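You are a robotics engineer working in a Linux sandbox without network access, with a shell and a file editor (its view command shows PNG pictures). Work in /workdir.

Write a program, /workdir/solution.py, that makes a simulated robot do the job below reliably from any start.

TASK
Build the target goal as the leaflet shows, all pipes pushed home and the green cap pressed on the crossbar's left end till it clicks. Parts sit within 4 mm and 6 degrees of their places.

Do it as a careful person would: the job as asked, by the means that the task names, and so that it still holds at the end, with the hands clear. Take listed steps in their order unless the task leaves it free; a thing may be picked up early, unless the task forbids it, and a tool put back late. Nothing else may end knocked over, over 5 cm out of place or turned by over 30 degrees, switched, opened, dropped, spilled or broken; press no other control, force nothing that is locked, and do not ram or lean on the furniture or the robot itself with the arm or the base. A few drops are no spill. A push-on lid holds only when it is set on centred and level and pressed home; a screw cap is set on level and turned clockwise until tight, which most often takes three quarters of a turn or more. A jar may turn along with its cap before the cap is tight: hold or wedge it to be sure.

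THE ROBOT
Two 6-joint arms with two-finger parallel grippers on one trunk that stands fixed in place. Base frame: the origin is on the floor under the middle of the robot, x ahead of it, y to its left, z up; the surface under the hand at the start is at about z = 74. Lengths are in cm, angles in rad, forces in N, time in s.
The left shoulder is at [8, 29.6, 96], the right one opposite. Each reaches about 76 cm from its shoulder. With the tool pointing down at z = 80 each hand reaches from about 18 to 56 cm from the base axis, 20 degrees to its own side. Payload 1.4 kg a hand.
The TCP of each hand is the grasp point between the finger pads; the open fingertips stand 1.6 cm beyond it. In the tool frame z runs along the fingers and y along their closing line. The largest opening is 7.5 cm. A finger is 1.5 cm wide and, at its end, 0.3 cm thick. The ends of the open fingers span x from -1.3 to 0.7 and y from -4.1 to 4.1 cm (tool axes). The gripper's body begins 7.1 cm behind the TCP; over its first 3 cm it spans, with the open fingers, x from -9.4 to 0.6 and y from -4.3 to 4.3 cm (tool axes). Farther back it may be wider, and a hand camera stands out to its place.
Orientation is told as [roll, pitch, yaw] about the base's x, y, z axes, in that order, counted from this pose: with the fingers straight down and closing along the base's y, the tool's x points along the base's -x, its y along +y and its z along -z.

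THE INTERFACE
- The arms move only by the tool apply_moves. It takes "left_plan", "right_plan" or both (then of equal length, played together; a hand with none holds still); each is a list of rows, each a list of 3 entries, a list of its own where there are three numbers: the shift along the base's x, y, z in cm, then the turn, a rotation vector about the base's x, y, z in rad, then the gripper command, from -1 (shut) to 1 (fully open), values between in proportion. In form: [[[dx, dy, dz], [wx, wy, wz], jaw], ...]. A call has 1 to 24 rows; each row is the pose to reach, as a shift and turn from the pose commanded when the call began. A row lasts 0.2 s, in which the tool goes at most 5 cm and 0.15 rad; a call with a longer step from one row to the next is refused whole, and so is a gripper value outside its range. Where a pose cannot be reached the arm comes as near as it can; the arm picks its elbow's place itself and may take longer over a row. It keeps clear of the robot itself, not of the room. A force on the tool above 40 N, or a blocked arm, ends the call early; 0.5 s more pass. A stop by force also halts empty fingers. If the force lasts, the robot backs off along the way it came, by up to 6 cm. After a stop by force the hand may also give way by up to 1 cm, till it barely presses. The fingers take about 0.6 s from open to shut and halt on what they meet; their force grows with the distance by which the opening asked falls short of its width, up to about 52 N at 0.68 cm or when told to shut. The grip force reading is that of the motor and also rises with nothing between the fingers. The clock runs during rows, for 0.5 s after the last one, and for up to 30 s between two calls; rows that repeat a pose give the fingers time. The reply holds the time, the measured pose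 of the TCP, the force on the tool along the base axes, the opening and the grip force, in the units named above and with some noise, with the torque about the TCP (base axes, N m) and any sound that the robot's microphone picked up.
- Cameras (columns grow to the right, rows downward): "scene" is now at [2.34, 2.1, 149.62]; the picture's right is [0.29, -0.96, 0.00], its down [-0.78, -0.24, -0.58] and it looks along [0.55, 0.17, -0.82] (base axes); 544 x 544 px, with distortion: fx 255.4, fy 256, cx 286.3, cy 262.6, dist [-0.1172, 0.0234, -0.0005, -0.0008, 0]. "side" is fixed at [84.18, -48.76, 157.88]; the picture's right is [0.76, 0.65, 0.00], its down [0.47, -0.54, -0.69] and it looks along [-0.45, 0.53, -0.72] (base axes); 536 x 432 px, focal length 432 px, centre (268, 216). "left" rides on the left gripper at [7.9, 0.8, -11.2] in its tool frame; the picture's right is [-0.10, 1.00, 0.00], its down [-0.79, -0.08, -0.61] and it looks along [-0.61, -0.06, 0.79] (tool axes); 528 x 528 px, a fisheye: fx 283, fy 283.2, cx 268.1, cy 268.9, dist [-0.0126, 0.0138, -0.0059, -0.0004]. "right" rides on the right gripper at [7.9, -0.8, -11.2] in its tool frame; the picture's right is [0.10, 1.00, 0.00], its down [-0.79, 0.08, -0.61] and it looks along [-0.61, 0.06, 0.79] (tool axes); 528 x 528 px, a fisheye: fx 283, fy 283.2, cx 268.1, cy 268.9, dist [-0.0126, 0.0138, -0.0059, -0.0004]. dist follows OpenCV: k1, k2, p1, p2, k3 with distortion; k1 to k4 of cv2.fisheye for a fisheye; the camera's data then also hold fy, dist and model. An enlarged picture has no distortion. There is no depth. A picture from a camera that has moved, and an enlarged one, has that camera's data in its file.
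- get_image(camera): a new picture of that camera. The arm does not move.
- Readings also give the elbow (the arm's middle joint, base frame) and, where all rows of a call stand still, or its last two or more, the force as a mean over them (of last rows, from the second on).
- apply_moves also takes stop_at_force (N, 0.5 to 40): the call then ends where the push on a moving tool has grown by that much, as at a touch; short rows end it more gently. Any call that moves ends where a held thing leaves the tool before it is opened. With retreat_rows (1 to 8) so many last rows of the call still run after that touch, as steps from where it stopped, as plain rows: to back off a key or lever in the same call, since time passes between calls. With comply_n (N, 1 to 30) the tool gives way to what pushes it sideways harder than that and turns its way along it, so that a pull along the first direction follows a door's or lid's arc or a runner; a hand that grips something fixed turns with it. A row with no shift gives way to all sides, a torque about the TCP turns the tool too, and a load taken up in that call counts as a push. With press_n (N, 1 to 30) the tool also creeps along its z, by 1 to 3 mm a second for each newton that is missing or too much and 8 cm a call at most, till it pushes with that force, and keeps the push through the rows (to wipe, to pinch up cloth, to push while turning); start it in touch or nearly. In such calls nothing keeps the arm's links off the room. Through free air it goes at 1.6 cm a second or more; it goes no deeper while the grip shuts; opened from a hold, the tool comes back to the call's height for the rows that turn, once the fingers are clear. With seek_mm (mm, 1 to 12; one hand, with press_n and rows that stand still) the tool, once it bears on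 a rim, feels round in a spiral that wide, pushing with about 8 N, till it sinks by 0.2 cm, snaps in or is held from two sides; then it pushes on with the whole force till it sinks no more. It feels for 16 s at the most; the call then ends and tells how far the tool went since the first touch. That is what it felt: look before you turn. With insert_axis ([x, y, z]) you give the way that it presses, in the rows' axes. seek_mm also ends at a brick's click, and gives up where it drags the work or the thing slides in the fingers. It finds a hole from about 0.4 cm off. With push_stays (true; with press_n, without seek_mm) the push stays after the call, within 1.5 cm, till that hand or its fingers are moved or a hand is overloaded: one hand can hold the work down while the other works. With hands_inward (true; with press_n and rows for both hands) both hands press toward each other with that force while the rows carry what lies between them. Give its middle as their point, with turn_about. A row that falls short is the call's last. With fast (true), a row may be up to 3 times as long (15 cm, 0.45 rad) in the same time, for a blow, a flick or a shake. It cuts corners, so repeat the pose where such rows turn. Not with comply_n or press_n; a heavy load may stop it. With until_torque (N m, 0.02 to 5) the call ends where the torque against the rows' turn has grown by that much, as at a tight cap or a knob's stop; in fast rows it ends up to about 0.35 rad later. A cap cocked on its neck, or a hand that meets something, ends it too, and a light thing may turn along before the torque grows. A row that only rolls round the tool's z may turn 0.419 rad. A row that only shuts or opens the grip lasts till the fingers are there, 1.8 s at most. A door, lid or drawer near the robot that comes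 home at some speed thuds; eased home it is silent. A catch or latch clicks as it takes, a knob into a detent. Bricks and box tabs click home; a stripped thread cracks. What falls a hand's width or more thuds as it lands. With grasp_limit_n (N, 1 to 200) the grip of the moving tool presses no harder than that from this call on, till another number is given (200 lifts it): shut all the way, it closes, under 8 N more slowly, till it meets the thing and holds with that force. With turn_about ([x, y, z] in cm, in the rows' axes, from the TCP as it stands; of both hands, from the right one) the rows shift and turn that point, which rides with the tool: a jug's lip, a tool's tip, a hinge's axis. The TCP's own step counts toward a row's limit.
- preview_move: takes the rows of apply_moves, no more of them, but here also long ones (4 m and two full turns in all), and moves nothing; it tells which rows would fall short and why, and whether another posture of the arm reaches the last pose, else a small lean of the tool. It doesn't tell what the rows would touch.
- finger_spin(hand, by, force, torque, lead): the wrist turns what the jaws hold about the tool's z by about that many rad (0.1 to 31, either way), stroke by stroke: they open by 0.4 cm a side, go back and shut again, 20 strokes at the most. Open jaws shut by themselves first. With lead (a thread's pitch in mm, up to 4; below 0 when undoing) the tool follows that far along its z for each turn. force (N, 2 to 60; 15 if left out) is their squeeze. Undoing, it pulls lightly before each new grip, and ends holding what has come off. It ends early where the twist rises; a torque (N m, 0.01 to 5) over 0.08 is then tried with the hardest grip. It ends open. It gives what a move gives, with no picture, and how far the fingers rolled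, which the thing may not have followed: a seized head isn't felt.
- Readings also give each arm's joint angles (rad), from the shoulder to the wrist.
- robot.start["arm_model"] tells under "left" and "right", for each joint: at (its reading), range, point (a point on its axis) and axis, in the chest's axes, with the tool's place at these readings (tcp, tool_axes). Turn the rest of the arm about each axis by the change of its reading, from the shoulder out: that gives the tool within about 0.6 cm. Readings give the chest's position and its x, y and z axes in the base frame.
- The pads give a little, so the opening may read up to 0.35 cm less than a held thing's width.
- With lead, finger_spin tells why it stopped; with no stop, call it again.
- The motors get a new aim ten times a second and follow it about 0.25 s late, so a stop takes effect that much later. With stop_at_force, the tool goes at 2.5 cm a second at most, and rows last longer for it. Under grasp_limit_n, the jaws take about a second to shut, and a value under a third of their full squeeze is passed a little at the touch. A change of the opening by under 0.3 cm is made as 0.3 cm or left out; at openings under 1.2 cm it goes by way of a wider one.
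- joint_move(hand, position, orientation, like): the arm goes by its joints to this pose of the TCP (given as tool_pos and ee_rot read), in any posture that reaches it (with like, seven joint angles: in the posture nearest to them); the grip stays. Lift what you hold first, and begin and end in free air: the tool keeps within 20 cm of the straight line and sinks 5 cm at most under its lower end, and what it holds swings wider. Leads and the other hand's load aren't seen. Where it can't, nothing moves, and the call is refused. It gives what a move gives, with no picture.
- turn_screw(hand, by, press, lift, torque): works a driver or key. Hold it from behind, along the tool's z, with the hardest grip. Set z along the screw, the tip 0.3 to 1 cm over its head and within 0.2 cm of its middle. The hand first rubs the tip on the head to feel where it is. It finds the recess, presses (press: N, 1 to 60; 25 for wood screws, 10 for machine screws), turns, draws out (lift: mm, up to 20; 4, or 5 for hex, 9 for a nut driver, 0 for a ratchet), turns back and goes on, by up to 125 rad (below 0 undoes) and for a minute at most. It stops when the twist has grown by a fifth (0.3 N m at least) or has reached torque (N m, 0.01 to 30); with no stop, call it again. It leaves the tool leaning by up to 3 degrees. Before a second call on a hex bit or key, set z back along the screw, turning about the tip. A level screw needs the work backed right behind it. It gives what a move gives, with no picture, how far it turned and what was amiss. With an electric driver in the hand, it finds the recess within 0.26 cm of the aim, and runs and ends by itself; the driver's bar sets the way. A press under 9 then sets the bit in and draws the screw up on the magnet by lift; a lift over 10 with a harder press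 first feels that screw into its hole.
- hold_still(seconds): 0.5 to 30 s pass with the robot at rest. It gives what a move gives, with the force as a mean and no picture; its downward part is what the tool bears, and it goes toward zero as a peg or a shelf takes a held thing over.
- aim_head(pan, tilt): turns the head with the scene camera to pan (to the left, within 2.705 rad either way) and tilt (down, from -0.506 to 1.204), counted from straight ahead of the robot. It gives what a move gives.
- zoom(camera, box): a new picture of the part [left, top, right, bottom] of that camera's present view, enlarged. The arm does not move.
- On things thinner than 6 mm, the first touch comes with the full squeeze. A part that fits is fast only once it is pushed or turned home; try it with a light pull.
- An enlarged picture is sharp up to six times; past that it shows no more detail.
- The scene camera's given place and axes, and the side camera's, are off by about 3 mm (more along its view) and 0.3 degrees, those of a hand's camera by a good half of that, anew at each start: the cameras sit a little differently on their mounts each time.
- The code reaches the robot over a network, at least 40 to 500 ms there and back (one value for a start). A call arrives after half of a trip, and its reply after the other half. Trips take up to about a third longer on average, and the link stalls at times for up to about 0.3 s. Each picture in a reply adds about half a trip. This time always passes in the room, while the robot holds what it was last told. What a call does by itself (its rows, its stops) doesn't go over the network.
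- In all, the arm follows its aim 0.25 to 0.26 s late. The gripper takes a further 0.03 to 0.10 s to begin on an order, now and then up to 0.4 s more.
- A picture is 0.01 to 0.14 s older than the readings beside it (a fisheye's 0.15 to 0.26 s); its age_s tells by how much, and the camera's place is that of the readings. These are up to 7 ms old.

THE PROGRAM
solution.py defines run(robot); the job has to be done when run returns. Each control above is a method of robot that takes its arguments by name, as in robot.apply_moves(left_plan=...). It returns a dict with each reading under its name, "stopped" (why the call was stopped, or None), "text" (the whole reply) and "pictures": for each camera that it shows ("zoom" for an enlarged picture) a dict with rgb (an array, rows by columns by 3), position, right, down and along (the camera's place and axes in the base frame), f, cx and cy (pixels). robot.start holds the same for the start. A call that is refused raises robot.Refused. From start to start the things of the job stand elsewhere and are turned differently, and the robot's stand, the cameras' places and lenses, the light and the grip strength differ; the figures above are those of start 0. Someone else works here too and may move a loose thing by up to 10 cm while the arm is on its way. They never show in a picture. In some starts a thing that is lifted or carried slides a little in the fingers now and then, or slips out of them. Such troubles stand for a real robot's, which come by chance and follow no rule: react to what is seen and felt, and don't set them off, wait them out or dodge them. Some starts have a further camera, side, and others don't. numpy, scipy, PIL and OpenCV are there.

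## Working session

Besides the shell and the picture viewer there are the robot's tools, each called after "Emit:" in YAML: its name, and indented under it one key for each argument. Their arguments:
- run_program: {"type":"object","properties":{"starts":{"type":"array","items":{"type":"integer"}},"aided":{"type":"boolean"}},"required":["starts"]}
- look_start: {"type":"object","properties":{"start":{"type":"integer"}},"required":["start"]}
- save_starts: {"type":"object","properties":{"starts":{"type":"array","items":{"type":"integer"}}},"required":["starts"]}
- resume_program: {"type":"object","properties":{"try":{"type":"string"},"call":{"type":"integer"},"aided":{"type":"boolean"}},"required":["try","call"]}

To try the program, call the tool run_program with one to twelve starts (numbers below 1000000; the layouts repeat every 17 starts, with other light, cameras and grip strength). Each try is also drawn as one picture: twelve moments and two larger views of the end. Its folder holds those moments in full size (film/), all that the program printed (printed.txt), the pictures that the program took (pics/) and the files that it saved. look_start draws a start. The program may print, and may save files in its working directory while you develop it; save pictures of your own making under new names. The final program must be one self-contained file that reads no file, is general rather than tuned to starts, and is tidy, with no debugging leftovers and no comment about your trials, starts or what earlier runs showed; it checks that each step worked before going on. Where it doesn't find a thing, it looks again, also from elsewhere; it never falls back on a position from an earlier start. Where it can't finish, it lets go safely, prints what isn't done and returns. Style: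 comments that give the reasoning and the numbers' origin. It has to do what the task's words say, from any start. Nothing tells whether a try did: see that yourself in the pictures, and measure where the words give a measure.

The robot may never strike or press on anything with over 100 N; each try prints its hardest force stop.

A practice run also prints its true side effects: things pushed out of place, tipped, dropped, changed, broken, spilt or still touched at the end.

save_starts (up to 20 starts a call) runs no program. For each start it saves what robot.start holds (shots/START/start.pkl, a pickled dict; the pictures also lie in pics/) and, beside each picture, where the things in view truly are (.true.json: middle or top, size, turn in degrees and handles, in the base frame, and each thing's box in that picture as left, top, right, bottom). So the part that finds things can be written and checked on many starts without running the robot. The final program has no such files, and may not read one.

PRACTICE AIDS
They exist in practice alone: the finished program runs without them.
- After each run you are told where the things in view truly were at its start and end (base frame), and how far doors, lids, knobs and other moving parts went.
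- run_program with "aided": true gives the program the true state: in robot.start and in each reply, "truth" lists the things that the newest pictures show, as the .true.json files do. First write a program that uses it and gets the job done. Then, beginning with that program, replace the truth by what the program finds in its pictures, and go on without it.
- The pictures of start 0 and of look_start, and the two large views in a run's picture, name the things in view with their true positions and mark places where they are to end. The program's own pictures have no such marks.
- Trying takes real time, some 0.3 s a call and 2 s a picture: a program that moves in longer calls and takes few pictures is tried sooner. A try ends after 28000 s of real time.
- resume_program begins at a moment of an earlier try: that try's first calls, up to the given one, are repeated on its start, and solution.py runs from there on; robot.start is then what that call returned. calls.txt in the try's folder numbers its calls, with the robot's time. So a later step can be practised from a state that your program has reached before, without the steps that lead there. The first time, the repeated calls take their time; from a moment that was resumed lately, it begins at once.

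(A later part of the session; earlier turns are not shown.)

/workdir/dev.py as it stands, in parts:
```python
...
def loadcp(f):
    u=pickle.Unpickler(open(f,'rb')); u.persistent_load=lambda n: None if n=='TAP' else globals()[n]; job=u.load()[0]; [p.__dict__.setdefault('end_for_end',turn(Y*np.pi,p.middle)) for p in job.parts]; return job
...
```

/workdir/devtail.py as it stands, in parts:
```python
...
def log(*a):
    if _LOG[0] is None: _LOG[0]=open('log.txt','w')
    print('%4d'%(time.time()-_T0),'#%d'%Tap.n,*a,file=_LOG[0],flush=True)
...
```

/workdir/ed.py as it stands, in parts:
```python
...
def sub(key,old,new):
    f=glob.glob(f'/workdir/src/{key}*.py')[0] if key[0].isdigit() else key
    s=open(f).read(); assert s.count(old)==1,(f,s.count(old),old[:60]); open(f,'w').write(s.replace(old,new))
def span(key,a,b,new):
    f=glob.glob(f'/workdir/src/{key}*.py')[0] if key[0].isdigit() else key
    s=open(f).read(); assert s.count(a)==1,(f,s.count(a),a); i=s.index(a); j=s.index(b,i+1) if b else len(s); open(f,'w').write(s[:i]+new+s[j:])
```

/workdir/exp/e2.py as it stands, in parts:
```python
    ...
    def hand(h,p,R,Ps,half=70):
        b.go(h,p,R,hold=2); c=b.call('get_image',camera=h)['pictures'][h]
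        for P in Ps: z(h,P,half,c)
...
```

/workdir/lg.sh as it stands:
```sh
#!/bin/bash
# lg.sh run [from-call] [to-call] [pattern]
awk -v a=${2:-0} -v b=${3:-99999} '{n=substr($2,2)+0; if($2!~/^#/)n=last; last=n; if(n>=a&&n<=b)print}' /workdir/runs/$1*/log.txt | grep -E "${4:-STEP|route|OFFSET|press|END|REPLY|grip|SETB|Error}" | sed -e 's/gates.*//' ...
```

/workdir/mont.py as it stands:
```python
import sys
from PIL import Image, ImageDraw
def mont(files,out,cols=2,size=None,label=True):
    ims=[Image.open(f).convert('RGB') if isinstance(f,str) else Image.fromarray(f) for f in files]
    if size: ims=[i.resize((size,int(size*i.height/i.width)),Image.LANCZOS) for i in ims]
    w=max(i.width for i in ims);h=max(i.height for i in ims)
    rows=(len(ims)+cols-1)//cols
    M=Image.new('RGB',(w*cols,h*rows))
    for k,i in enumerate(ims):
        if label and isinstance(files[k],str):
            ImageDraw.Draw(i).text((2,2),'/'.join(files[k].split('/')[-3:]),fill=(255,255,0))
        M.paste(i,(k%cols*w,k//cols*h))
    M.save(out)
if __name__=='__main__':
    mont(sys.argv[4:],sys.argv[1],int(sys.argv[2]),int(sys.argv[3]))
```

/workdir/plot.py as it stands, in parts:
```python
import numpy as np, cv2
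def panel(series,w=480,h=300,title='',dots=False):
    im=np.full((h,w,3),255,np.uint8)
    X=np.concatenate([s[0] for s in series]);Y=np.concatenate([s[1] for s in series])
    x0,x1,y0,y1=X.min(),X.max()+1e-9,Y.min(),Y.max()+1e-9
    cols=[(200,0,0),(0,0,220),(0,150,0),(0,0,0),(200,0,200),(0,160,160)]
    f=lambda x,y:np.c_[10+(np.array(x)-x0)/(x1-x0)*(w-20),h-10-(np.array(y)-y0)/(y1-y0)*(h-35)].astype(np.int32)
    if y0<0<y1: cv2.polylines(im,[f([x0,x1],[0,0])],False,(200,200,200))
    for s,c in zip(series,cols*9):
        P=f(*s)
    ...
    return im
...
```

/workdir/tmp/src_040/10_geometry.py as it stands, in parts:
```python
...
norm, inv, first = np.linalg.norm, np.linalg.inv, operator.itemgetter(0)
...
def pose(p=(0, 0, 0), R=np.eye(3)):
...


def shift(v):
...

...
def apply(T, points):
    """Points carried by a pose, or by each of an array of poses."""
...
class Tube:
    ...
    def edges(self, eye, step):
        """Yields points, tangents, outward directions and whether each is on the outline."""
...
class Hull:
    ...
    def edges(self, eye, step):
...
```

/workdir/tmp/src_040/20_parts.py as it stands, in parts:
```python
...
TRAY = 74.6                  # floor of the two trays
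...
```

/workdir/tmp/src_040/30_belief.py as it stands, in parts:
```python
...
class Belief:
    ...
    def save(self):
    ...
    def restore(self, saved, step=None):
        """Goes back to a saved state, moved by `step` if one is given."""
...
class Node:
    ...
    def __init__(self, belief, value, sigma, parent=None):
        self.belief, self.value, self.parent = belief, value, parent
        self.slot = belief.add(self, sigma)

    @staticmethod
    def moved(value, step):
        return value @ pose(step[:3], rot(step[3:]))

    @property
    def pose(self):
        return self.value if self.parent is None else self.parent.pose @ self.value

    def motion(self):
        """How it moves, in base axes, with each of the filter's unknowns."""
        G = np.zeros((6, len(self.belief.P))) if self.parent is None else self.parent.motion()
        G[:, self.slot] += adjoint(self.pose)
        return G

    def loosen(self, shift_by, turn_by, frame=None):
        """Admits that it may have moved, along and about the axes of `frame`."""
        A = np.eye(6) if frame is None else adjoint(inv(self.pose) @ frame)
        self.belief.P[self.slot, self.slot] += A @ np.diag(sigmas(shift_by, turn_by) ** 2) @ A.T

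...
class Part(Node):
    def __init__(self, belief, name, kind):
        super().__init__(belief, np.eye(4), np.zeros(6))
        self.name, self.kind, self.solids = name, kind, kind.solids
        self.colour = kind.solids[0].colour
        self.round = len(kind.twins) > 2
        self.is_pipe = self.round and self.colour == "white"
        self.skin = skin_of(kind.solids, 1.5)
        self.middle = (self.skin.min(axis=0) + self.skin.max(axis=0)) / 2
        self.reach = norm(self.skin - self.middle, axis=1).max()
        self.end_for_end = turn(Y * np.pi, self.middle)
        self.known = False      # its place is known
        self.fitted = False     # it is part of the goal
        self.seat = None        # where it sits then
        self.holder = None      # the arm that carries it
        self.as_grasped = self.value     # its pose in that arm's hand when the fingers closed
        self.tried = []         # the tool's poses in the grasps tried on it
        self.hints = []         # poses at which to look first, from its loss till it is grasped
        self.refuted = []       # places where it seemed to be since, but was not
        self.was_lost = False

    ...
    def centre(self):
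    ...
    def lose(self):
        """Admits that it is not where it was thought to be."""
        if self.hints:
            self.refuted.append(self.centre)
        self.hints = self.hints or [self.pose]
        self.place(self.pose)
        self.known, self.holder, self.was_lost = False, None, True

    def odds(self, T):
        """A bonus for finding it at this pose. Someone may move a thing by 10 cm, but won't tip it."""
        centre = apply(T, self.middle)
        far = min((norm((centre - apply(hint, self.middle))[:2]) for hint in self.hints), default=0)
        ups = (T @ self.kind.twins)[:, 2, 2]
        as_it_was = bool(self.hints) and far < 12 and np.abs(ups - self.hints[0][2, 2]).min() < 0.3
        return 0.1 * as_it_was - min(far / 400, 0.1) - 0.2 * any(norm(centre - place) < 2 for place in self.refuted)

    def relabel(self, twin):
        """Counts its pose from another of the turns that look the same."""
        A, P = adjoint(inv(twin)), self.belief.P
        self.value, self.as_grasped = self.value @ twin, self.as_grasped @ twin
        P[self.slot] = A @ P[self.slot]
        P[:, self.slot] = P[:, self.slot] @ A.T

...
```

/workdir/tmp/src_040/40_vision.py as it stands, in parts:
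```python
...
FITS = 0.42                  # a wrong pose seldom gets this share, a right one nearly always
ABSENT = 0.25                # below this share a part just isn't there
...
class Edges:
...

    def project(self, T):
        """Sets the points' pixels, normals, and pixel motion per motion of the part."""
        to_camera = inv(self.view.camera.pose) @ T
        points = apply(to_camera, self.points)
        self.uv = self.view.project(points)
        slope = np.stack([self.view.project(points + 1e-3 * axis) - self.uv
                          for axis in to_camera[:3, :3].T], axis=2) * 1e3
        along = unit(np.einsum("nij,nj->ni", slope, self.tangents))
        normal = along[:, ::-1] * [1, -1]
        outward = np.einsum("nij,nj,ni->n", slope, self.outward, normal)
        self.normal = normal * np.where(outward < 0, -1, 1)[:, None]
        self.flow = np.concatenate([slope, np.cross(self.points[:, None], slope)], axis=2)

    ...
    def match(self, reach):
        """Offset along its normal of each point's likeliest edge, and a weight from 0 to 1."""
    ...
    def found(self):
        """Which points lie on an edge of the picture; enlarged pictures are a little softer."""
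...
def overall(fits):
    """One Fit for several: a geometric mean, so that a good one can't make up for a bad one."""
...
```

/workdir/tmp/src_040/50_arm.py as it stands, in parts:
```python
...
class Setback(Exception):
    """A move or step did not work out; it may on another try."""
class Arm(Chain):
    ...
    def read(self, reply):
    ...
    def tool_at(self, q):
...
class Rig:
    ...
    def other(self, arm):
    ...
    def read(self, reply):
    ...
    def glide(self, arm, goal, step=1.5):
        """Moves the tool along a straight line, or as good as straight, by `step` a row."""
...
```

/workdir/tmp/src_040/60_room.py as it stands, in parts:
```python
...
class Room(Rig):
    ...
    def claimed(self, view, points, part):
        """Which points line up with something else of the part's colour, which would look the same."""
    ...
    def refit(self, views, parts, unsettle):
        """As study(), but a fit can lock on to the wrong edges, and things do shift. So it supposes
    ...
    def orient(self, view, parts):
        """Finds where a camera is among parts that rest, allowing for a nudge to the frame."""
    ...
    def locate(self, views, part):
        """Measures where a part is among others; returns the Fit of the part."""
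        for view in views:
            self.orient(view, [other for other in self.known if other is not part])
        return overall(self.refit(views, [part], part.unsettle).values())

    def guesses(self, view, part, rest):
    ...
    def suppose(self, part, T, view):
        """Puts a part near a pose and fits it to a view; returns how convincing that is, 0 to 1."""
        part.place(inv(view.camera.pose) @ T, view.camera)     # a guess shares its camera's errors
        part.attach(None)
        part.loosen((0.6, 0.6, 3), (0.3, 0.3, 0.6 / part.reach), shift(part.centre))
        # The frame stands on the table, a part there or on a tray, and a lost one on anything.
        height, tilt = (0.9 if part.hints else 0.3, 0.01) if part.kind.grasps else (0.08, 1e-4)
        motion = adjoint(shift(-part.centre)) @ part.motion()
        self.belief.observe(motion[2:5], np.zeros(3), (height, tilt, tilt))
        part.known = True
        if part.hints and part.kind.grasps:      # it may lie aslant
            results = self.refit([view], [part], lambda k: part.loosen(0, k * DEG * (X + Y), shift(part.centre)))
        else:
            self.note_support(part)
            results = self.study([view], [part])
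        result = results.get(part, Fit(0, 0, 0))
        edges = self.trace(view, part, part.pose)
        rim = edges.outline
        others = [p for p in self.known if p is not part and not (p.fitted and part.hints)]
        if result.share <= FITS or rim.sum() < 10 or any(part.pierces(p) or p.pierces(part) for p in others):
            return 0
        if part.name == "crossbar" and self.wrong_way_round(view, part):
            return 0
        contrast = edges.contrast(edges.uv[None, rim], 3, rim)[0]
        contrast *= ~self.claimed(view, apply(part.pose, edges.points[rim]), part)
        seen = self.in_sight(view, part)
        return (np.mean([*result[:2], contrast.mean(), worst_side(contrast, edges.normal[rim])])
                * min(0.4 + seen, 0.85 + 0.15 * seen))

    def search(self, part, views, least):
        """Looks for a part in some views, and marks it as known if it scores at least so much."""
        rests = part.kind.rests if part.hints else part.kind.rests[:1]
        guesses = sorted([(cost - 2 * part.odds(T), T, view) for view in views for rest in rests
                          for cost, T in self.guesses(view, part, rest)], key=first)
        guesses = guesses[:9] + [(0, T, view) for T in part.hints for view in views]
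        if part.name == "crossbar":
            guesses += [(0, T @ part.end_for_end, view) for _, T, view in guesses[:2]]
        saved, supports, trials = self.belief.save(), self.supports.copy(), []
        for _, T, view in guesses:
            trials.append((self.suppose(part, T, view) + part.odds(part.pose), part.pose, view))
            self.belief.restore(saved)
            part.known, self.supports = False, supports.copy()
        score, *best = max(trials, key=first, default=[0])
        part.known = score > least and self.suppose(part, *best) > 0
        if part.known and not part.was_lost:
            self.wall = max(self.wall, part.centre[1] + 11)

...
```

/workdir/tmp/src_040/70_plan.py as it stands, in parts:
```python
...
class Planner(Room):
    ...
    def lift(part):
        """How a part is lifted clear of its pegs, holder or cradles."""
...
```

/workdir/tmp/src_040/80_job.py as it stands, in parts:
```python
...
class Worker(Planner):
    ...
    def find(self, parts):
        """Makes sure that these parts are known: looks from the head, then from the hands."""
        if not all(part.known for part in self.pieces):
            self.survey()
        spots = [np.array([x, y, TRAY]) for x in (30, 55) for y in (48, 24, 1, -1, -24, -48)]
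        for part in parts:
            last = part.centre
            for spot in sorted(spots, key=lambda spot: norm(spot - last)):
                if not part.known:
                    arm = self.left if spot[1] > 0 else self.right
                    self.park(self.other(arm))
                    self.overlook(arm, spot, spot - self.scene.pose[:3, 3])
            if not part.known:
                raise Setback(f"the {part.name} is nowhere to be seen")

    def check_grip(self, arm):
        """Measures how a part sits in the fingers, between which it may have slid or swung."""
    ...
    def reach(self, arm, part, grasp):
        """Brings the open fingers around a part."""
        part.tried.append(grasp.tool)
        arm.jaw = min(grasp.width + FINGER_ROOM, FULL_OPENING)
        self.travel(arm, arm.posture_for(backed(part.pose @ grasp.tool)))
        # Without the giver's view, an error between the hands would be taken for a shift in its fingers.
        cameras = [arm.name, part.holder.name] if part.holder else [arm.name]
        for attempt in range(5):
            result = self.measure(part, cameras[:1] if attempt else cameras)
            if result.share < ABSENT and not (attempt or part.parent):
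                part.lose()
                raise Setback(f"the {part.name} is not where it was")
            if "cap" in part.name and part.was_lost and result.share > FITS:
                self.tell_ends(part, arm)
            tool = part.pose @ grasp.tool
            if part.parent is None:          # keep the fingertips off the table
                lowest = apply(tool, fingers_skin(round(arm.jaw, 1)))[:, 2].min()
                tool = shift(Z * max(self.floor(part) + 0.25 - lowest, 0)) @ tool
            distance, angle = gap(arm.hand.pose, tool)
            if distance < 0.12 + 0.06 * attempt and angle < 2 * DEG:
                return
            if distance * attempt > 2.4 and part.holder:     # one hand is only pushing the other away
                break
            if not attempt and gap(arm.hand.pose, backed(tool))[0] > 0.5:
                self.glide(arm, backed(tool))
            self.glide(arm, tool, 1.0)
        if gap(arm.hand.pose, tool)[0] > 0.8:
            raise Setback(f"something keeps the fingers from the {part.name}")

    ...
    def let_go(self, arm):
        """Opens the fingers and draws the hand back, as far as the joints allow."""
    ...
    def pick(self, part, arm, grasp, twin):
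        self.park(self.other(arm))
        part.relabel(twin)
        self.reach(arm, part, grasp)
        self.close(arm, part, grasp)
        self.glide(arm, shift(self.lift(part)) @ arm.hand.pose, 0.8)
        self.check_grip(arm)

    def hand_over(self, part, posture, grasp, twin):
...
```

View /workdir/tmp/m.png

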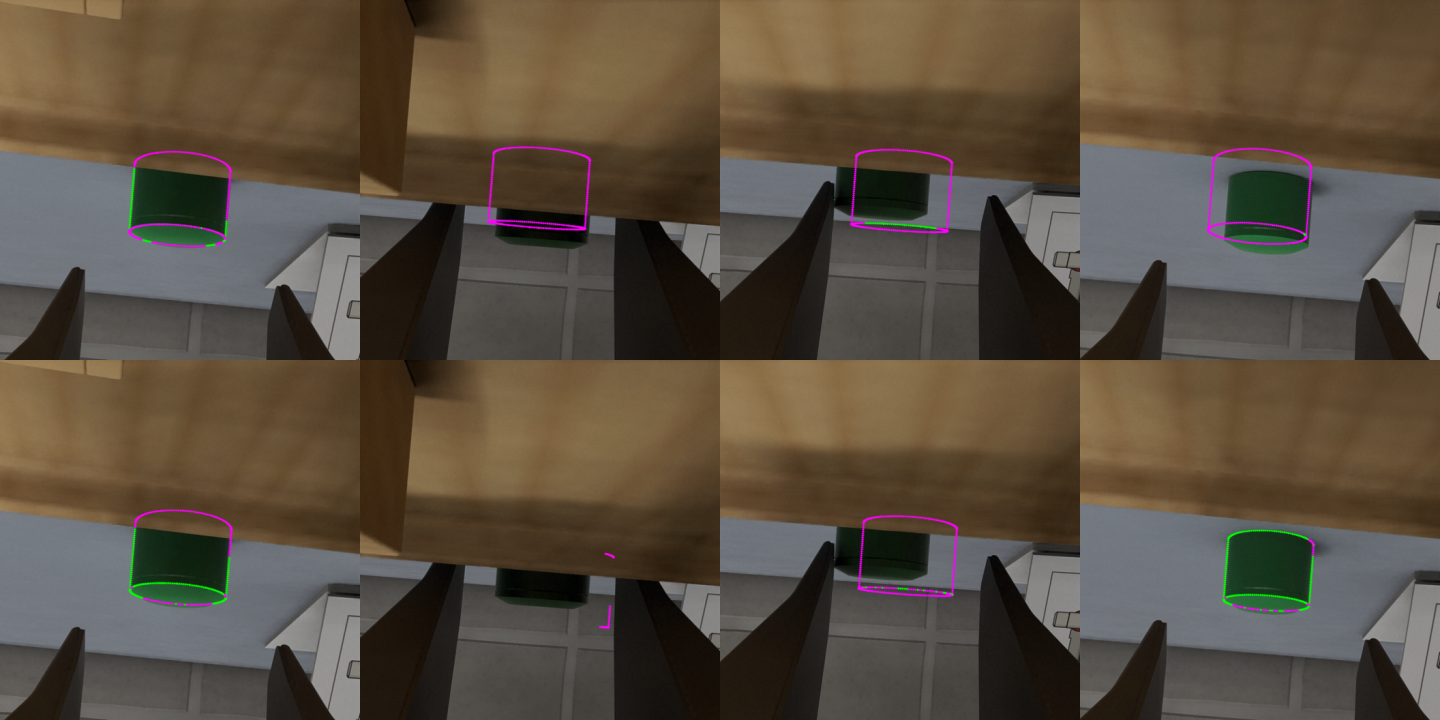

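```bash
cd /workdir; cat > tmp/t3.py <<'E'
import glob,re,collections,numpy as np
C=collections.defaultdict(list); lifts=collections.defaultdict(list); first=collections.defaultdict(list)
for f in sorted(glob.glob('runs/03[689]*/log.txt')+glob.glob('runs/040*/log.txt')):
    L=open(f).read().split('\n')
    for i,l in enumerate(L[:-1]):
        m=re.match(r' *\d+ #(\d+) +view ([lr]\d+) n3 (\S+):(\d+)/(\d+)$',l)
        m2=re.match(r' *\d+ #(\d+) +view ([lr]\d+) n\d (\S+):(\d+)/(\d+)$',L[i+1])
        if m and m2 and m[1]==m2[1] and m[2]==m2[2] and int(m[4])>42: C[m[3]].append('%s:%s'%(m2[3][:2],m2[4]))
        m=re.search(r'route (.*?) \[.* pick',l)
        if m:
            vs=[]
            for j in range(i+1,min(i+40,len(L))):
                if 'SETB' in L[j]: break
                mm=re.match(r' *\d+ #(\d+) +view ([lr]\d+) n\d (\S+):(\d+)/(\d+)$',L[j])
                if mm and 'view' not in L[j+1]: vs.append(int(mm[4]))
                if 'grip' in L[j]:
                    e=re.search(r'err \[(.*?)\]',L[j+1])
                    if e: lifts[m[1]].append(float(e[1].split()[2])); first[m[1]].append((vs[0],max(vs)) if vs else (50,50))
                    break
for k,v in C.items(): print(k,len(v),' '.join(v))
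for k,v in lifts.items(): print(k,len(v),np.sort(v)[:4],np.median(v),'first',np.sort(np.array(first[k])[:,0])[:6],'best',np.sort(np.array(first[k])[:,1])[:5])
E
python3 tmp/t3.py;  W=170 ./lg.sh 040_start177 836 838 "move|view"
```

```text
blueta 8 bl:82 bl:76 bl:69 bl:75 bl:70 bl:77 bl:92 bl:81
crossb 7 pa:100 pa:97 pa:97 pa:99 pa:97 gr:9 pa:97
tee 9 te:81 bl:87 bl:86 ye:44 ye:41 te:73 te:66 bl:97 bl:74
yellow 5 bl:100 bl:91 bl:92 bl:76 bl:61
frame 8 te:94 te:84 te:72 te:79 cr:80 cr:91 te:90 te:81
greenc 8 bl:88 bl:90 bl:85 bl:86 bl:73 bl:69 bl:80 bl:83
leafle 3 gr:31 gr:16 gr:5
short pipe 83 [-0.93 -0.75 -0.69 -0.69] -0.21 first [62 88 89 91 91 91] best [82 88 89 91 91]
net 41 [-0.56 -0.52 -0.51 -0.49] -0.22 first [74 75 76 77 78 78] best [75 77 78 78 79]
black cap 93 [-1.2  -0.61 -0.36 -0.36] -0.09 first [69 72 76 76 77 79] best [72 73 76 79 79]
yellow target 41 [-0.63 -0.52 -0.43 -0.33] -0.1 first [50 51 54 55 55 83] best [50 51 54 55 55]
orange target 41 [-0.26 -0.17 -0.16 -0.15] -0.05 first [47 52 53 54 55 56] best [50 52 53 54 55]
blue target 41 [-0.62 -0.58 -0.53 -0.41] -0.18 first [70 71 88 89 89 90] best [71 72 89 90 91]
long pipe 82 [-0.71 -0.64 -0.63 -0.6 ] -0.15 first [88 91 92 92 92 92] best [88 91 92 92 92]
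pad 86 [-0.51 -0.43 -0.32 -0.24] -0.05 first [78 78 78 78 79 79] best [80 81 82 82 83]
tee 98 [-3.33 -0.48 -0.37 -0.35] -0.08 first [53 56 56 59 63 63] best [55 58 60 63 63]
crossbar 40 [-1.94 -1.16 -1.15 -1.14] -0.5549999999999999 first [78 80 81 84 84 85] best [78 80 81 84 84]
green cap 65 [-1.4  -0.45 -0.41 -0.4 ] -0.11 first [26 53 54 75 79 79] best [26 53 54 75 79]
#837 move right 6 [51.9 5.22 96.24] err [-1.12 -0.63 -3.33] dq [ -1 -12 -159 170 -1 -1] e [ -2 23 30 53 -37 0] F [-1. -2. -6.]
#838 view r283 n3 leafle:96/51 frame:25/11 net:41/6 yellow:65/36 blueta:35/7 orange:67/29 pad:15/5 crossb:92/24 tee:16/10 greenc:23/11 blackc:23/11
#838 view r283 n2 tee:82/50
```

```bash
cd /workdir; sed -n 1,40p src/10_geometry.py; python3 - <<'E'
from ed import *
sub('60','''        for view in views:
            self.orient(view, [other for other in self.known if other is not part])
        return overall(self.refit(views, [part], part.unsettle).values())
''','''        saved, others = self.belief.save(), [other for other in self.known if other is not part]
        landmarks = sum(len(self.orient(view, others)) for view in views)
        result = overall(self.refit(views, [part], part.unsettle).values())
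        if result.share <= FITS and 0 < landmarks < 3:       # a mere glimpse of them may have misled
            self.belief.restore(saved)
            result = overall(self.refit(views, [part], part.unsettle).values())
        return result
''')
sub('60','''        contrast = edges.contrast(edges.uv[None, rim], 3, rim)[0]
        contrast *= ~self.claimed(view, apply(part.pose, edges.points[rim]), part)
''','''        claimed = self.claimed(view, apply(part.pose, edges.points[rim]), part)
        contrast = edges.contrast(edges.uv[None, rim], 3, rim)[0]
        if part.hints:
            if claimed.mean() > 0.65:
                return 0
            contrast = np.where(edges.mouths[rim], edges.found()[rim], contrast)     # these are dark inside
        contrast *= ~claimed
''')
sub('60','''        score, *best = max(trials, key=first, default=[0])
        part.known = score > least and self.suppose(part, *best) > 0
''','''        trials.sort(key=first, reverse=True)
        part.known = any(self.suppose(part, T, view) > 0 for score, T, view in trials if score > least)
''')
sub('40','''    def project(self, T):
''','''    @property
    def mouths(self):
        """Which points lie on the thin rim of an opening that faces the camera."""
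        return (norm(self.points[:, None] - self.points[~self.outline], axis=2) < 0.3).any(axis=1)

    def project(self, T):
''')
sub('30','''        self.refuted = []       # places where it seemed to be since, but was not
''','''        self.refuted = []       # poses at which it seemed to be since, but was not
''')
sub('30','self.refuted.append(self.centre)','self.refuted.append(self.pose)')
span('30','    def odds(','    def relabel(','''    def odds(self, T):
        """A bonus for finding it at this pose. Someone may move a thing by 10 cm, but won't tip it.
        Where it has been looked for in vain, it may still lie another way."""
        def change(other):
            by = apply(T, self.middle) - apply(other, self.middle)
            return norm(by[:2]), abs(by[2]) > 2.5 or np.abs((T @ self.kind.twins)[:, 2, 2] - other[2, 2]).min() > 0.3

        if not self.hints:
            return 0
        far, fallen = change(self.hints[0])
        return (0.1 * (far < 12 and not fallen) - min(0.1, *(change(hint)[0] / 400 for hint in self.hints))
                - sum(0.04 if fallen else 0.15 for far, fallen in map(change, self.refuted) if far < 2))

''')
sub('80','''            last = part.centre
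            for spot in sorted(spots, key=lambda spot: norm(spot - last)):
''','''            last = [np.r_[apply(hint, part.middle)[:2], TRAY] for hint in part.hints[:1]]
            for spot in last + sorted(spots, key=lambda spot: sum(norm(spot - place) for place in last)):
''')
sub('80','if result.share < ABSENT and not (attempt or part.parent):','if result.share < (FITS if part.hints else ABSENT) and not (attempt or part.parent):')
sub('80','''        self.glide(arm, shift(self.lift(part)) @ arm.hand.pose, 0.8)
        self.check_grip(arm)
''','''        low, high = arm.hand.pose, shift(self.lift(part)) @ arm.hand.pose
        self.glide(arm, high, 0.8)
        if high[2, 3] - arm.hand.pose[2, 3] > 2.6:       # the heaviest part draws a hand down by under 2 cm
            self.glide(arm, low, 0.8)
            self.let_go(arm)
            raise Setback(f"the {part.name} does not come free")
        self.check_grip(arm)
''')
E
python3 - < tmp/t1.py | cut -c1-110 | sed -n '1,2p;7p;19,24p'; python3 - <<'E'
import json,glob
print(json.load(open(glob.glob('/workdir/shots/0/pics/*scene*.true.json')[0]))['things'][:2])
E
```

```text
"""Builds the target goal of the leaflet with two soft arms and three cameras.

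The leaflet's order: short pipes into the frame's back sockets, the net over them, the black caps,
the three targets, long pipes into the front sockets, the pads, the tees, the crossbar through both
tees from the right, and the green cap onto its left end.

The fits are within a millimetre, but the arms' readings are a centimetre or two off. So the edges
of models of the parts are fitted to the pictures, and one filter learns from them both where the
parts are and how each arm errs. Every part goes the same way: it is found, picked up, passed to
the other hand or set down for a new grasp if need be, lined up while the other hand's camera
watches from the side, pushed home, let go and inspected. After a setback the program takes stock,
looks for whatever has gone astray and tries the step again.
"""

import contextlib
import functools
import itertools
import operator
from collections import namedtuple

import cv2
import numpy as np
from scipy.sparse.csgraph import dijkstra
from scipy.spatial import ConvexHull
from scipy.spatial.transform import Rotation

# ======================================================================================
# Geometry. Lengths are in cm, angles in rad, poses are 4 x 4 matrices.
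# ======================================================================================

X, Y, Z = np.eye(3)
DEG = np.pi / 180
norm, inv, first = np.linalg.norm, np.linalg.inv, operator.itemgetter(0)


def unit(v):
    return v / (norm(v, axis=-1, keepdims=True) + 1e-12)


def skew(v):
0 -0.71 [40.67   0.67  76.877] [0. 0. 1.] -> 0.32 [40.21   0.942 76.302] [-0.002  0.003  1.   ]
0 -0.67 [40.67   0.67  76.877] [0. 0. 1.] -> 0.48 [40.599  0.582 76.254] [-0.002  0.003  1.   ]
1 -0.97 [41.822  0.814 75.77 ] [ 0.693 -0.721  0.   ] -> 0.6 [41.607  0.786 75.472] [ 0.658 -0.753  0.001]
0.5992013011013614 Fit(share=np.float64(0.7328767123287672), worst=np.float64(0.39016128681735), points=129) 0
0.6052136480014424 Fit(share=np.float64(0.7374429223744292), worst=np.float64(0.39009903745439833), points=129
0.6052040250676052 Fit(share=np.float64(0.7374429223744292), worst=np.float64(0.39008875953581373), points=129
0.5284280874089182 Fit(share=np.float64(0.6374269005847952), worst=np.float64(0.280128208585497), points=90) 0
0.37942817634981796 Fit(share=np.float64(0.39210526315789473), worst=np.float64(0.2528331422667391), points=97
0.3918132344016523 Fit(share=np.float64(0.4236842105263158), worst=np.float64(0.28621269545767325), points=97)
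[{'name': 'goal frame', 'centre': [54.4, 10.5, 76.9], 'size': [27.9, 14.9, 5.9], 'yaw': -85.0, 'tilt': 0, 'foot_top_z': [74.0, 79.9], 'box': [262, 235, 347, 290]}, {'name': 'long pipe', 'centre': [36.3, 37.6, 76.9], 'size': [2.1, 2.1, 17.0], 'yaw': -90.0, 'tilt': 90, 'foot_top_z': [75.7, 78.0], 'box': [199, 264, 227, 309]}]
```

```bash
cd /workdir; cat > tmp/t4.py <<'E'
from dev import *
import re,collections
TR={0:44.8,7:54.8,9:49.8,16:49.8,12:44.8,14:44.8,15:34.8,5:34.8}
S=collections.defaultdict(list)
for d in sorted(glob.glob('runs/039*')+glob.glob('runs/040*')):
    n=int(d.split('start')[1]); job=loadcp(sorted(glob.glob(d+'/cp_*'))[0]); calls,M=pickle.load(open(d+'/calls.pkl','rb'))
    edge=[p for p in job.parts if p.name=='yellow target'][0].centre[0]-22.3; est=min(apply(p.pose,p.skin)[:,0].min() for p in job.pieces)
    ev=[]
    for l in open(d+'/log.txt'):
        if m:=re.search(r'#(\d+) STEP \d+ (.*)',l): name=m[2].split()[-1]
        if m:=re.search(r'#(\d+) +grip (\w+) \((\S+?),',l): ev.append((int(m[1]),m[2],name if m[3]=='0' else None))
    R=collections.defaultdict(list)
    for an,c,post,q,mo,w,k in M:
        e=[x for x in ev if x[0]<k and x[1]==an]
        if e and e[-1][2] and len(post)>8:
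            P=getattr(job,an).tool_at(post)[:,:3,3]; R[e[-1][2]]+=list(P-(edge,0,74))
    for k,v in R.items(): S[k]+=v
    print(n,n%17,'edge %.0f est %.0f'%(edge,est-edge),' '.join('%s %d:%d/%d%%'%(k,len(v),100*np.mean(np.array(v)[:,0]<2),100*np.mean(np.array(v)[:,0]<8)) for k,v in R.items()))
for k,v in S.items(): v=np.array(v); print(k,len(v)//24,np.percentile(v[:,0],(5,25,50)).round(),np.percentile(v[:,2],(25,50,75,95)).round())
E
python3 - < tmp/t4.py; grep -h -B3 "LOST" runs/0{36,38,39,40}*/log.txt | grep -A3 "held thing left" | grep -E "LOST|SETB" | cut -c1-75
```

```text
136 0 edge 22 est 5 pipe 166:0/0% net 70:0/0% cap 175:0/0% target 94:0/0% pad 73:0/0% tee 106:0/0% crossbar 99:0/0%
137 1 edge 18 est 6 pipe 155:0/0% net 63:0/0% cap 209:0/1% target 103:0/0% pad 72:0/0% tee 89:0/0% crossbar 61:0/0%
138 2 edge 18 est 5 pipe 151:0/0% net 48:0/0% cap 162:0/0% target 147:0/0% pad 78:0/0% tee 102:0/0% crossbar 143:0/13%
139 3 edge 22 est 5 pipe 134:0/0% net 46:0/0% cap 159:0/3% target 138:0/0% pad 96:0/1% tee 122:0/0% crossbar 85:0/25%
140 4 edge 17 est 5 pipe 165:0/0% net 46:0/0% cap 181:0/0% target 131:0/0% pad 88:0/0% tee 86:0/0% crossbar 75:0/0%
141 5 edge 12 est 7 pipe 154:0/0% net 53:0/0% cap 191:0/0% target 114:0/0% pad 91:0/0% tee 122:0/0% crossbar 78:0/0%
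142 6 edge 17 est 4 pipe 116:0/9% net 72:0/0% cap 170:0/0% target 104:0/0% pad 85:0/0% tee 108:0/0% crossbar 73:0/2%
143 7 edge 32 est 5 pipe 173:0/7% net 78:0/0% cap 345:22/45% target 79:0/0% pad 98:0/6% tee 88:0/1% crossbar 108:14/26%
144 8 edge 22 est 5 pipe 139:0/5% net 48:0/0% cap 190:0/14% target 115:0/0% pad 90:0/0% tee 91:0/0% crossbar 78:0/0%
145 9 edge 27 est 7 pipe 169:0/0% net 64:0/0% cap 180:0/0% target 85:0/0% pad 76:0/0% tee 75:0/0% crossbar 109:12/33%
146 10 edge 22 est 6 pipe 143:0/0% net 49:0/0% cap 174:0/8% target 103:0/0% pad 84:0/0% tee 86:0/0% crossbar 90:0/0%
147 11 edge 17 est 5 pipe 184:0/0% net 74:0/0% cap 180:0/1% target 129:0/0% pad 86:0/2% tee 93:0/0% crossbar 82:0/0%
148 12 edge 23 est 6 pipe 204:0/0% net 114:0/0% cap 174:0/0% target 97:0/0% pad 60:0/0% tee 76:0/0% crossbar 89:0/10%
149 13 edge 17 est 6 pipe 168:0/0% net 52:0/0% cap 191:0/3% target 154:0/0% pad 102:0/0% tee 107:0/0% crossbar 79:0/0%
150 14 edge 23 est 7 pipe 183:0/0% net 64:0/0% cap 199:0/8% target 136:0/0% pad 96:0/0% tee 83:0/0% crossbar 87:0/0%
151 15 edge 12 est 5 pipe 136:0/0% net 55:0/0% cap 183:0/0% target 124:0/0% pad 101:0/0% tee 112:0/0% crossbar 109:0/0%
152 16 edge 27 est 5 pipe 130:0/7% net 57:0/0% cap 201:0/0% target 84:0/0% pad 89:0/0% tee 91:0/0% crossbar 68:0/5%
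153 0 edge 22 est 5 pipe 155:0/0% net 69:0/0% cap 187:0/0% target 94:0/0% pad 62:0/0% tee 111:0/0% crossbar 91:0/4%
155 2 edge 17 est 5 pipe 143:0/0% net 55:0/0% cap 163:0/0% target 151:0/0% pad 86:0/0% tee 81:0/0% crossbar 157:0/5%
158 5 edge 12 est 7 pipe 176:0/0% net 51:0/0% cap 200:0/0% target 133:0/0% pad 80:0/0% tee 125:0/0% crossbar 75:0/0%
160 7 edge 32 est 5 pipe 167:0/16% net 64:0/0% cap 102:0/0% target 88:0/0% pad 92:0/6% tee 101:0/0% crossbar 103:24/29%
162 9 edge 27 est 7 pipe 184:0/5% net 54:0/0% cap 189:0/0% target 94:0/0% pad 76:0/0% tee 88:0/0% crossbar 85:14/30%
164 11 edge 17 est 5 pipe 192:0/0% net 78:0/0% cap 196:0/0% target 120:0/0% pad 86:0/6% tee 91:0/0% crossbar 78:0/0%
177 7 edge 32 est 5 pipe 151:0/14% net 118:0/0% cap 136:0/0% target 79:0/0% pad 107:0/0% tee 107:0/0%
pipe 159 [11. 16. 22.] [12. 16. 20. 28.]
net 64 [ 9. 11. 25.] [16. 21. 24. 28.]
cap 184 [ 8. 16. 26.] [ 9. 15. 21. 28.]
target 112 [13. 21. 25.] [11. 14. 17. 26.]
pad 85 [12. 17. 21.] [22. 29. 31. 34.]
tee 97 [10. 15. 19.] [20. 25. 26. 29.]
crossbar 87 [ 5. 13. 19.] [21. 22. 27. 41.]
2236 #606 SETBACK stopped in row 9 (left hand): the held thing left the too
2238 #608 LOST pad [41.59 41.12 83.85]
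3499 #937 SETBACK stopped in row 9 (right hand): the held thing left the to
3501 #939 LOST green cap [31.78 -3.24 83.52]
3622 #899 SETBACK stopped in row 8 (left hand): the held thing left the too
3623 #901 LOST green cap [28.79 -5.32 79.48]
1167 #134 SETBACK stopped in row 12 (right hand): the held thing left the t
1169 #136 LOST net [ 40.6  -45.46  85.67]
1057 #92 SETBACK stopped in row 8 (left hand): the held thing left the tool
1059 #94 LOST short pipe [30.82 -5.93 93.56]
4503 #858 SETBACK stopped in row 8 (right hand): the held thing left the to
4505 #860 LOST green cap [29.63 -2.36 83.7 ]
3106 #702 SETBACK stopped in row 1 (right hand): the held thing left the to
3108 #704 LOST tee [45.58 -6.91 81.04]
```

```bash
cd /workdir && ls && cat build.sh && wc -l src/* && cat exp/f1.py && cat devtail.py
```

```text
build.sh
capstate.py
dev.py
devtail.py
dimfit.py
dry.py
dry.sh
ed.py
exp
fin.py
hist.py
lg.sh
mont.py
pics
plot.py
replay.py
resume.txt
runs
shots
solution.py
src
start0
tmp
#!/bin/bash
# build.sh [experiment]  -> solution.py
cd /workdir
if [ -z "$1" ]; then cat src/*.py > solution.py; else cat src/*.py devtail.py exp/$1.py > solution.py; fi
python3 -c "import ast;ast.parse(open('/workdir/solution.py').read())"
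   248 src/10_geometry.py
   194 src/20_parts.py
   172 src/30_belief.py
   406 src/40_vision.py
    86 src/45_kinematics.py
   215 src/50_arm.py
   243 src/60_room.py
   361 src/70_plan.py
   658 src/80_job.py
  2583 total
_add=Worker.add; DONE=[0]
def add(job,name,seat):
    if not job.setbacks: log('STEP',DONE[0],name)
    _add(job,name,seat); DONE[0]+=1; checkpoint(job,DONE[0])
Worker.add=add
def experiment(robot,job,tag):
    if job is None:
        job=Worker(robot); job.persist(job.prepare); tag=0
        checkpoint(job,0)
    for p,(n,k) in zip(job.parts,kit()): p.kind=k
    DONE[0]=tag; job.trouble=None
    Worker.steps=lambda s:itertools.islice(_steps(s),tag,None)
    print(job.assemble() and job.persist(job.straighten))
    finish(job)
_steps=Worker.steps
# ---------------------------------------------------------------- development only
import pickle,sys,os,time,types,io,glob,traceback,shutil
from PIL import Image
np.set_printoptions(precision=2,suppress=True,linewidth=200)
_G=globals()
class _P(pickle.Pickler):
    def persistent_id(s,o):
        if isinstance(o,type) and _G.get(o.__name__) is o: return o.__name__
        if isinstance(o,Tap): return 'TAP'
def _load(f,tap):
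    u=pickle.Unpickler(open(f,'rb')); u.persistent_load=lambda n: tap if n=='TAP' else _G[n]; return u.load()
_LOG=[None];_T0=time.time()
def log(*a):
    if _LOG[0] is None: _LOG[0]=open('log.txt','w')
    print('%4d'%(time.time()-_T0),'#%d'%Tap.n,*a,file=_LOG[0],flush=True)
class Tap:
    n=0
    def __init__(s,r): s.r=r; s.start=r.start; s.Refused=r.Refused; s.calls=[]; s.truth={}
    def __getattr__(s,name):
        def f(**k):
            t=time.time()
            try: r=getattr(s.r,name)(**k)
            except s.Refused as e: log('  REPLY REFUSED',str(e)[:200]); raise
            Tap.n+=1
            d=dict(r); d['pictures']={a:{x:y for x,y in v.items() if x!='rgb'} for a,v in r.get('pictures',{}).items()}
            s.calls.append((Tap.n,name,k,d,time.time()-t)); s.last=r
            odd=[l for l in r['text'].split('\n')[1:] if not l.startswith(('left_','right_','chest','head','left joints','right joints','stops so far'))]
            if name not in('zoom','get_image') and (odd or r['stopped']): log('  REPLY',odd,r['stopped'])
            return r
        return f
def checkpoint(job,tag):
    _P(open('cp_%04d.pkl'%Tap.n,'wb')).dump((job,Tap.n,tag)); log('CHECKPOINT',tag)
def overlay(view,sets,k=1):
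    im=np.ascontiguousarray(np.clip(view.rgb,0,255).astype(np.uint8))
    for e in sets:
        if not len(e): continue
        off,w=e.match(2.5)
        for p,o,ww in zip(e.uv,off,w):
            cv2.circle(im,tuple(np.round(p*8).astype(int).tolist()),6,(0,255,0) if ww>0 and abs(o)<1.2 else (255,0,255),-1,cv2.LINE_AA,3)
    return im
def wrap(cls,name,before=None,after=None):
    if not hasattr(cls,name): return
    f=getattr(cls,name)
    def g(s,*a,**k):
        c=before(s,*a,**k) if before else None
        t=time.time(); r=f(s,*a,**k)
        if after: after(s,r,c,time.time()-t,*a,**k)
        return r
    setattr(cls,name,g)
def _refit(s,r,c,dt,views,parts,*a,**k):
    if QUIET[0] or not r: return
    cams=[[n for n,c in s.cameras.items() if c is v.camera][0] for v in views]
    log('  view',*['%s%d'%(c[0],v.f[0]) for c,v in zip(cams,views)],'n%d'%(NS[0]-c),' '.join('%s:%d/%d'%(p.name.replace(' ','')[:6],v[0]*100,v[1]*100) for p,v in r.items()))
    for view in views:
        b=s.blockers(view.camera)
        if len(parts)==1 or view.f[0]<300 or cams[0]=='scene': Image.fromarray(overlay(view,[Edges(view,p,[x[1:] for x in b if x[0] is not p]) for p in s.known if view.shows(view.pixels(apply(p.pose,p.skin))).any()])).save('ov_%04d.jpg'%view.n,quality=88)
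NS=[0]
wrap(Room,'study',before=lambda *a:NS.__setitem__(0,NS[0]+1))
wrap(Room,'refit',before=lambda *a:NS[0],after=_refit)
wrap(Room,'snap',after=lambda s,r,*a,**k:setattr(r,'n',Tap.n))
QUIET=[0]
def _sb(s,part,*a): QUIET[0]=1; SC.clear()
def _sa(s,r,c,dt,part,*a): QUIET[0]=0; log('search',part.name,part.known,part.centre,'z',part.pose[:3,2],np.array(SC),'%.0fs'%dt)
SC=[]
wrap(Room,'search',_sb,_sa); wrap(Room,'suppose',after=lambda s,r,*a:SC.append(r))
wrap(Part,'lose',before=lambda s:log('LOST',s.name,s.centre))
def _sbinit(s,*a): log('SETBACK',*a); SB.append(Tap.n); Exception.__init__(s,*a)
Setback.__init__=_sbinit
def gname(g):
    R=g.tool[:3,:3]; return 'at%s z%s x%s w%.1f'%(g.tool[:3,3].round(1),R[:,2].round(1),R[:,0].round(1),g.width)
def _route(s,r,c,dt,part,*a):
    log('route',part.name,part.centre,r[0],r[1].name if r[0]=='pick' else '',gname(r[2]) if r[0] in('pick','pass') else '','%.1fs'%dt)
wrap(Planner,'route',after=_route)
MOVES=[]
def _follow(s,r,c,dt,arm,post,*a,**k):
    post=np.atleast_2d(post); e=arm.q-post[-1]; MOVES.append((arm.name,c,post,arm.q,arm.motors,arm.weight(arm.q),Tap.n))
    log('  move',arm.name,len(post),arm.hand.pose[:3,3],'err',arm.hand.pose[:3,3]-arm.tool_at(post[-1])[:3,3],'dq',((post[-1]-c[0])*1e3).round().astype(int),'e',(e*1e3).round().astype(int),'F',arm.force.round(0))
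wrap(Rig,'follow',before=lambda s,arm,*a,**k:(arm.q,arm.motors,arm.slack),after=_follow)
wrap(Rig,'grip',after=lambda s,r,c,dt,arm,*a,**k:log('  grip',arm.name,a,arm.opening,s.robot.last[arm.name+'_grip_force']))
def from_truth(job,truth):
    names={'goal frame':'frame','post pad':'pad','tee fitting':'tee','slip cap':'black cap','net panel':'net'}
    for t in truth:
        n=names.get(t['name'],t['name']);c=np.array(t['centre']);R=rot(Z*(t['yaw']+90)*DEG)
        T=pose(c,R@rot(-Y*90*DEG))@shift(-Z*t['size'][2]/2) if t['tilt']>45 else pose((c[0],c[1],t['foot_top_z'][0]),R)
        p=[p for p in job.parts if p.name==n and not p.known][0]
        p.place(T);p.loosen((.1,.1,.03),(.001,.001,.5*DEG),shift(c));p.known=True
    job.note_stands()
def side(job,point,half=14):
    c=job.robot.start['pictures'].get('side')
    if c is None: return
    l=apply(inv(camera_pose(c)),point); u,v=Lens(c).project(l[None])[0]; h=int(half*c['f']/l[2]); u=int(np.clip(u,h,536-h));v=int(np.clip(v,h,432-h))
    Image.fromarray(job.robot.zoom(camera='side',box=[u-h,v-h,u+h,v+h])['pictures']['zoom']['rgb']).save('ov_%04d.jpg'%Tap.n)
def finish(job):
    try: job.persist(job.stand_back)
    except Exception: log(traceback.format_exc())
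    m=job.missing(); truth_report(job); log('DONE',m); print('missing',m,'setbacks',SB)
SB=[]
def run(robot):
    tap=Tap(robot)
    try:
        shutil.copy('/workdir/solution.py','solution_used.py')
        if robot.start.get('clock',1)>0:
            job,Tap.n,tag=_load(open('/workdir/resume.txt').read().strip(),tap)
            tap.start=pickle.load(open(os.path.dirname(open('/workdir/resume.txt').read().strip())+'/start.pkl','rb'))
        else: job,tag=None,None
        pickle.dump(tap.start,open('start.pkl','wb'))
        experiment(tap,job,tag)
    except Exception: log(traceback.format_exc()); print(traceback.format_exc()[-150:])
    finally: pickle.dump((tap.calls,MOVES),open('calls.pkl','wb'))
def _doubt(self, frame, other=None):
    G = adjoint(inv(frame)) @ (self.motion() - (0 if other is None else other.motion()))
    return np.sqrt(np.maximum(np.diag(G @ self.belief.P @ G.T), 0))
Node.doubt=_doubt
def _watch(s,r,c,dt,part,seat,*a,**k):
    o=seat.offset(part); log('OFFSET',o[0],o[1]/DEG,'gates',seat.depth,'doubt',part.doubt(part.pose,seat.hosts[0])*sigmas(1,1/DEG))
wrap(Worker,'watch',after=_watch)
def _press(s,r,c,dt,part,seat,force,*a,**k):
    o=seat.offset(part); log('  press',force,'F',part.holder.force.round(1),o[0],o[1]/DEG,part.holder.opening)
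wrap(Worker,'press',after=_press)
def truth_report(job):
    """believed against true places, frame axes"""
    t=job.robot.last.get('truth')
    if not t: return
    names={'goal frame':'frame','post pad':'pad','tee fitting':'tee','slip cap':'black cap','net panel':'net'}
    fr=[x for x in t if x['name']=='goal frame']
    if not fr: return
    c=np.array(fr[0]['centre']); F=pose((c[0],c[1],74),rot(Z*(fr[0]['yaw']+90)*DEG))
    log('TRUE frame',c,fr[0]['yaw'],fr[0]['tilt'],'believed',job.frame.pose[:3,3])
    for p in job.parts[2:]:
        if p.fitted:
            xs=[x for x in t if names.get(x['name'],x['name'])==p.name]
            if xs:
                x=min(xs,key=lambda x:norm(np.array(x['centre'])-p.centre))
                log('TRUE',p.name,apply(inv(F),x['centre']),'yaw %.1f tilt %.1f'%(x['yaw']-fr[0]['yaw'],x['tilt']),np.array(x['foot_top_z'])-74,'believed',apply(inv(job.frame.pose),p.centre),rotvec((inv(job.frame.pose)@p.pose)[:3,:3])/DEG)
wrap(Worker,'inspect',after=lambda s,r,c,dt,part,seat,*a:log('END',seat.offset(part)[0],seat.offset(part)[1]/DEG))
def true_leans(job):
    t=job.robot.last.get('truth') or []
    fr=[x for x in t if x['name']=='goal frame']
    if not fr: return None
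    c=np.array(fr[0]['centre']); F=pose((c[0],c[1],74),rot(Z*(fr[0]['yaw']+90)*DEG)); out=np.full((4,3),np.nan)
    for x in t:
        if x['name'] in('tee fitting','slip cap'):
            p=apply(inv(F),x['centre']); out[2*(p[0]>0)+(p[1]<0)]=p-np.r_[np.sign(p[:2])*(6,12.5),15.2 if p[0]>0 else 20.2]
    return out,c,fr[0]['yaw'],fr[0]['tilt']
TL=[None]
wrap(Room,'snap',after=lambda s,r,c,dt,name,*a,**k:name=='scene' and TL.__setitem__(0,true_leans(s)))
def _gauge(s,r,c,dt,*a):
    R=s.frame.pose[:3,:3]; t=TL[0]
    log('GAUGE','H' if any(x.part for x in s.arms) else '-',np.ravel([(R.T@_lean(s,p))[:2] for p in s.fitted('tee')+s.fitted('black cap')]),*(('T',t[0][:2,:2].ravel(),t[0][:2,2],*t[1:]) if t else ()))
_lean=Worker.lean
wrap(Worker,'gauge',after=_gauge)
```

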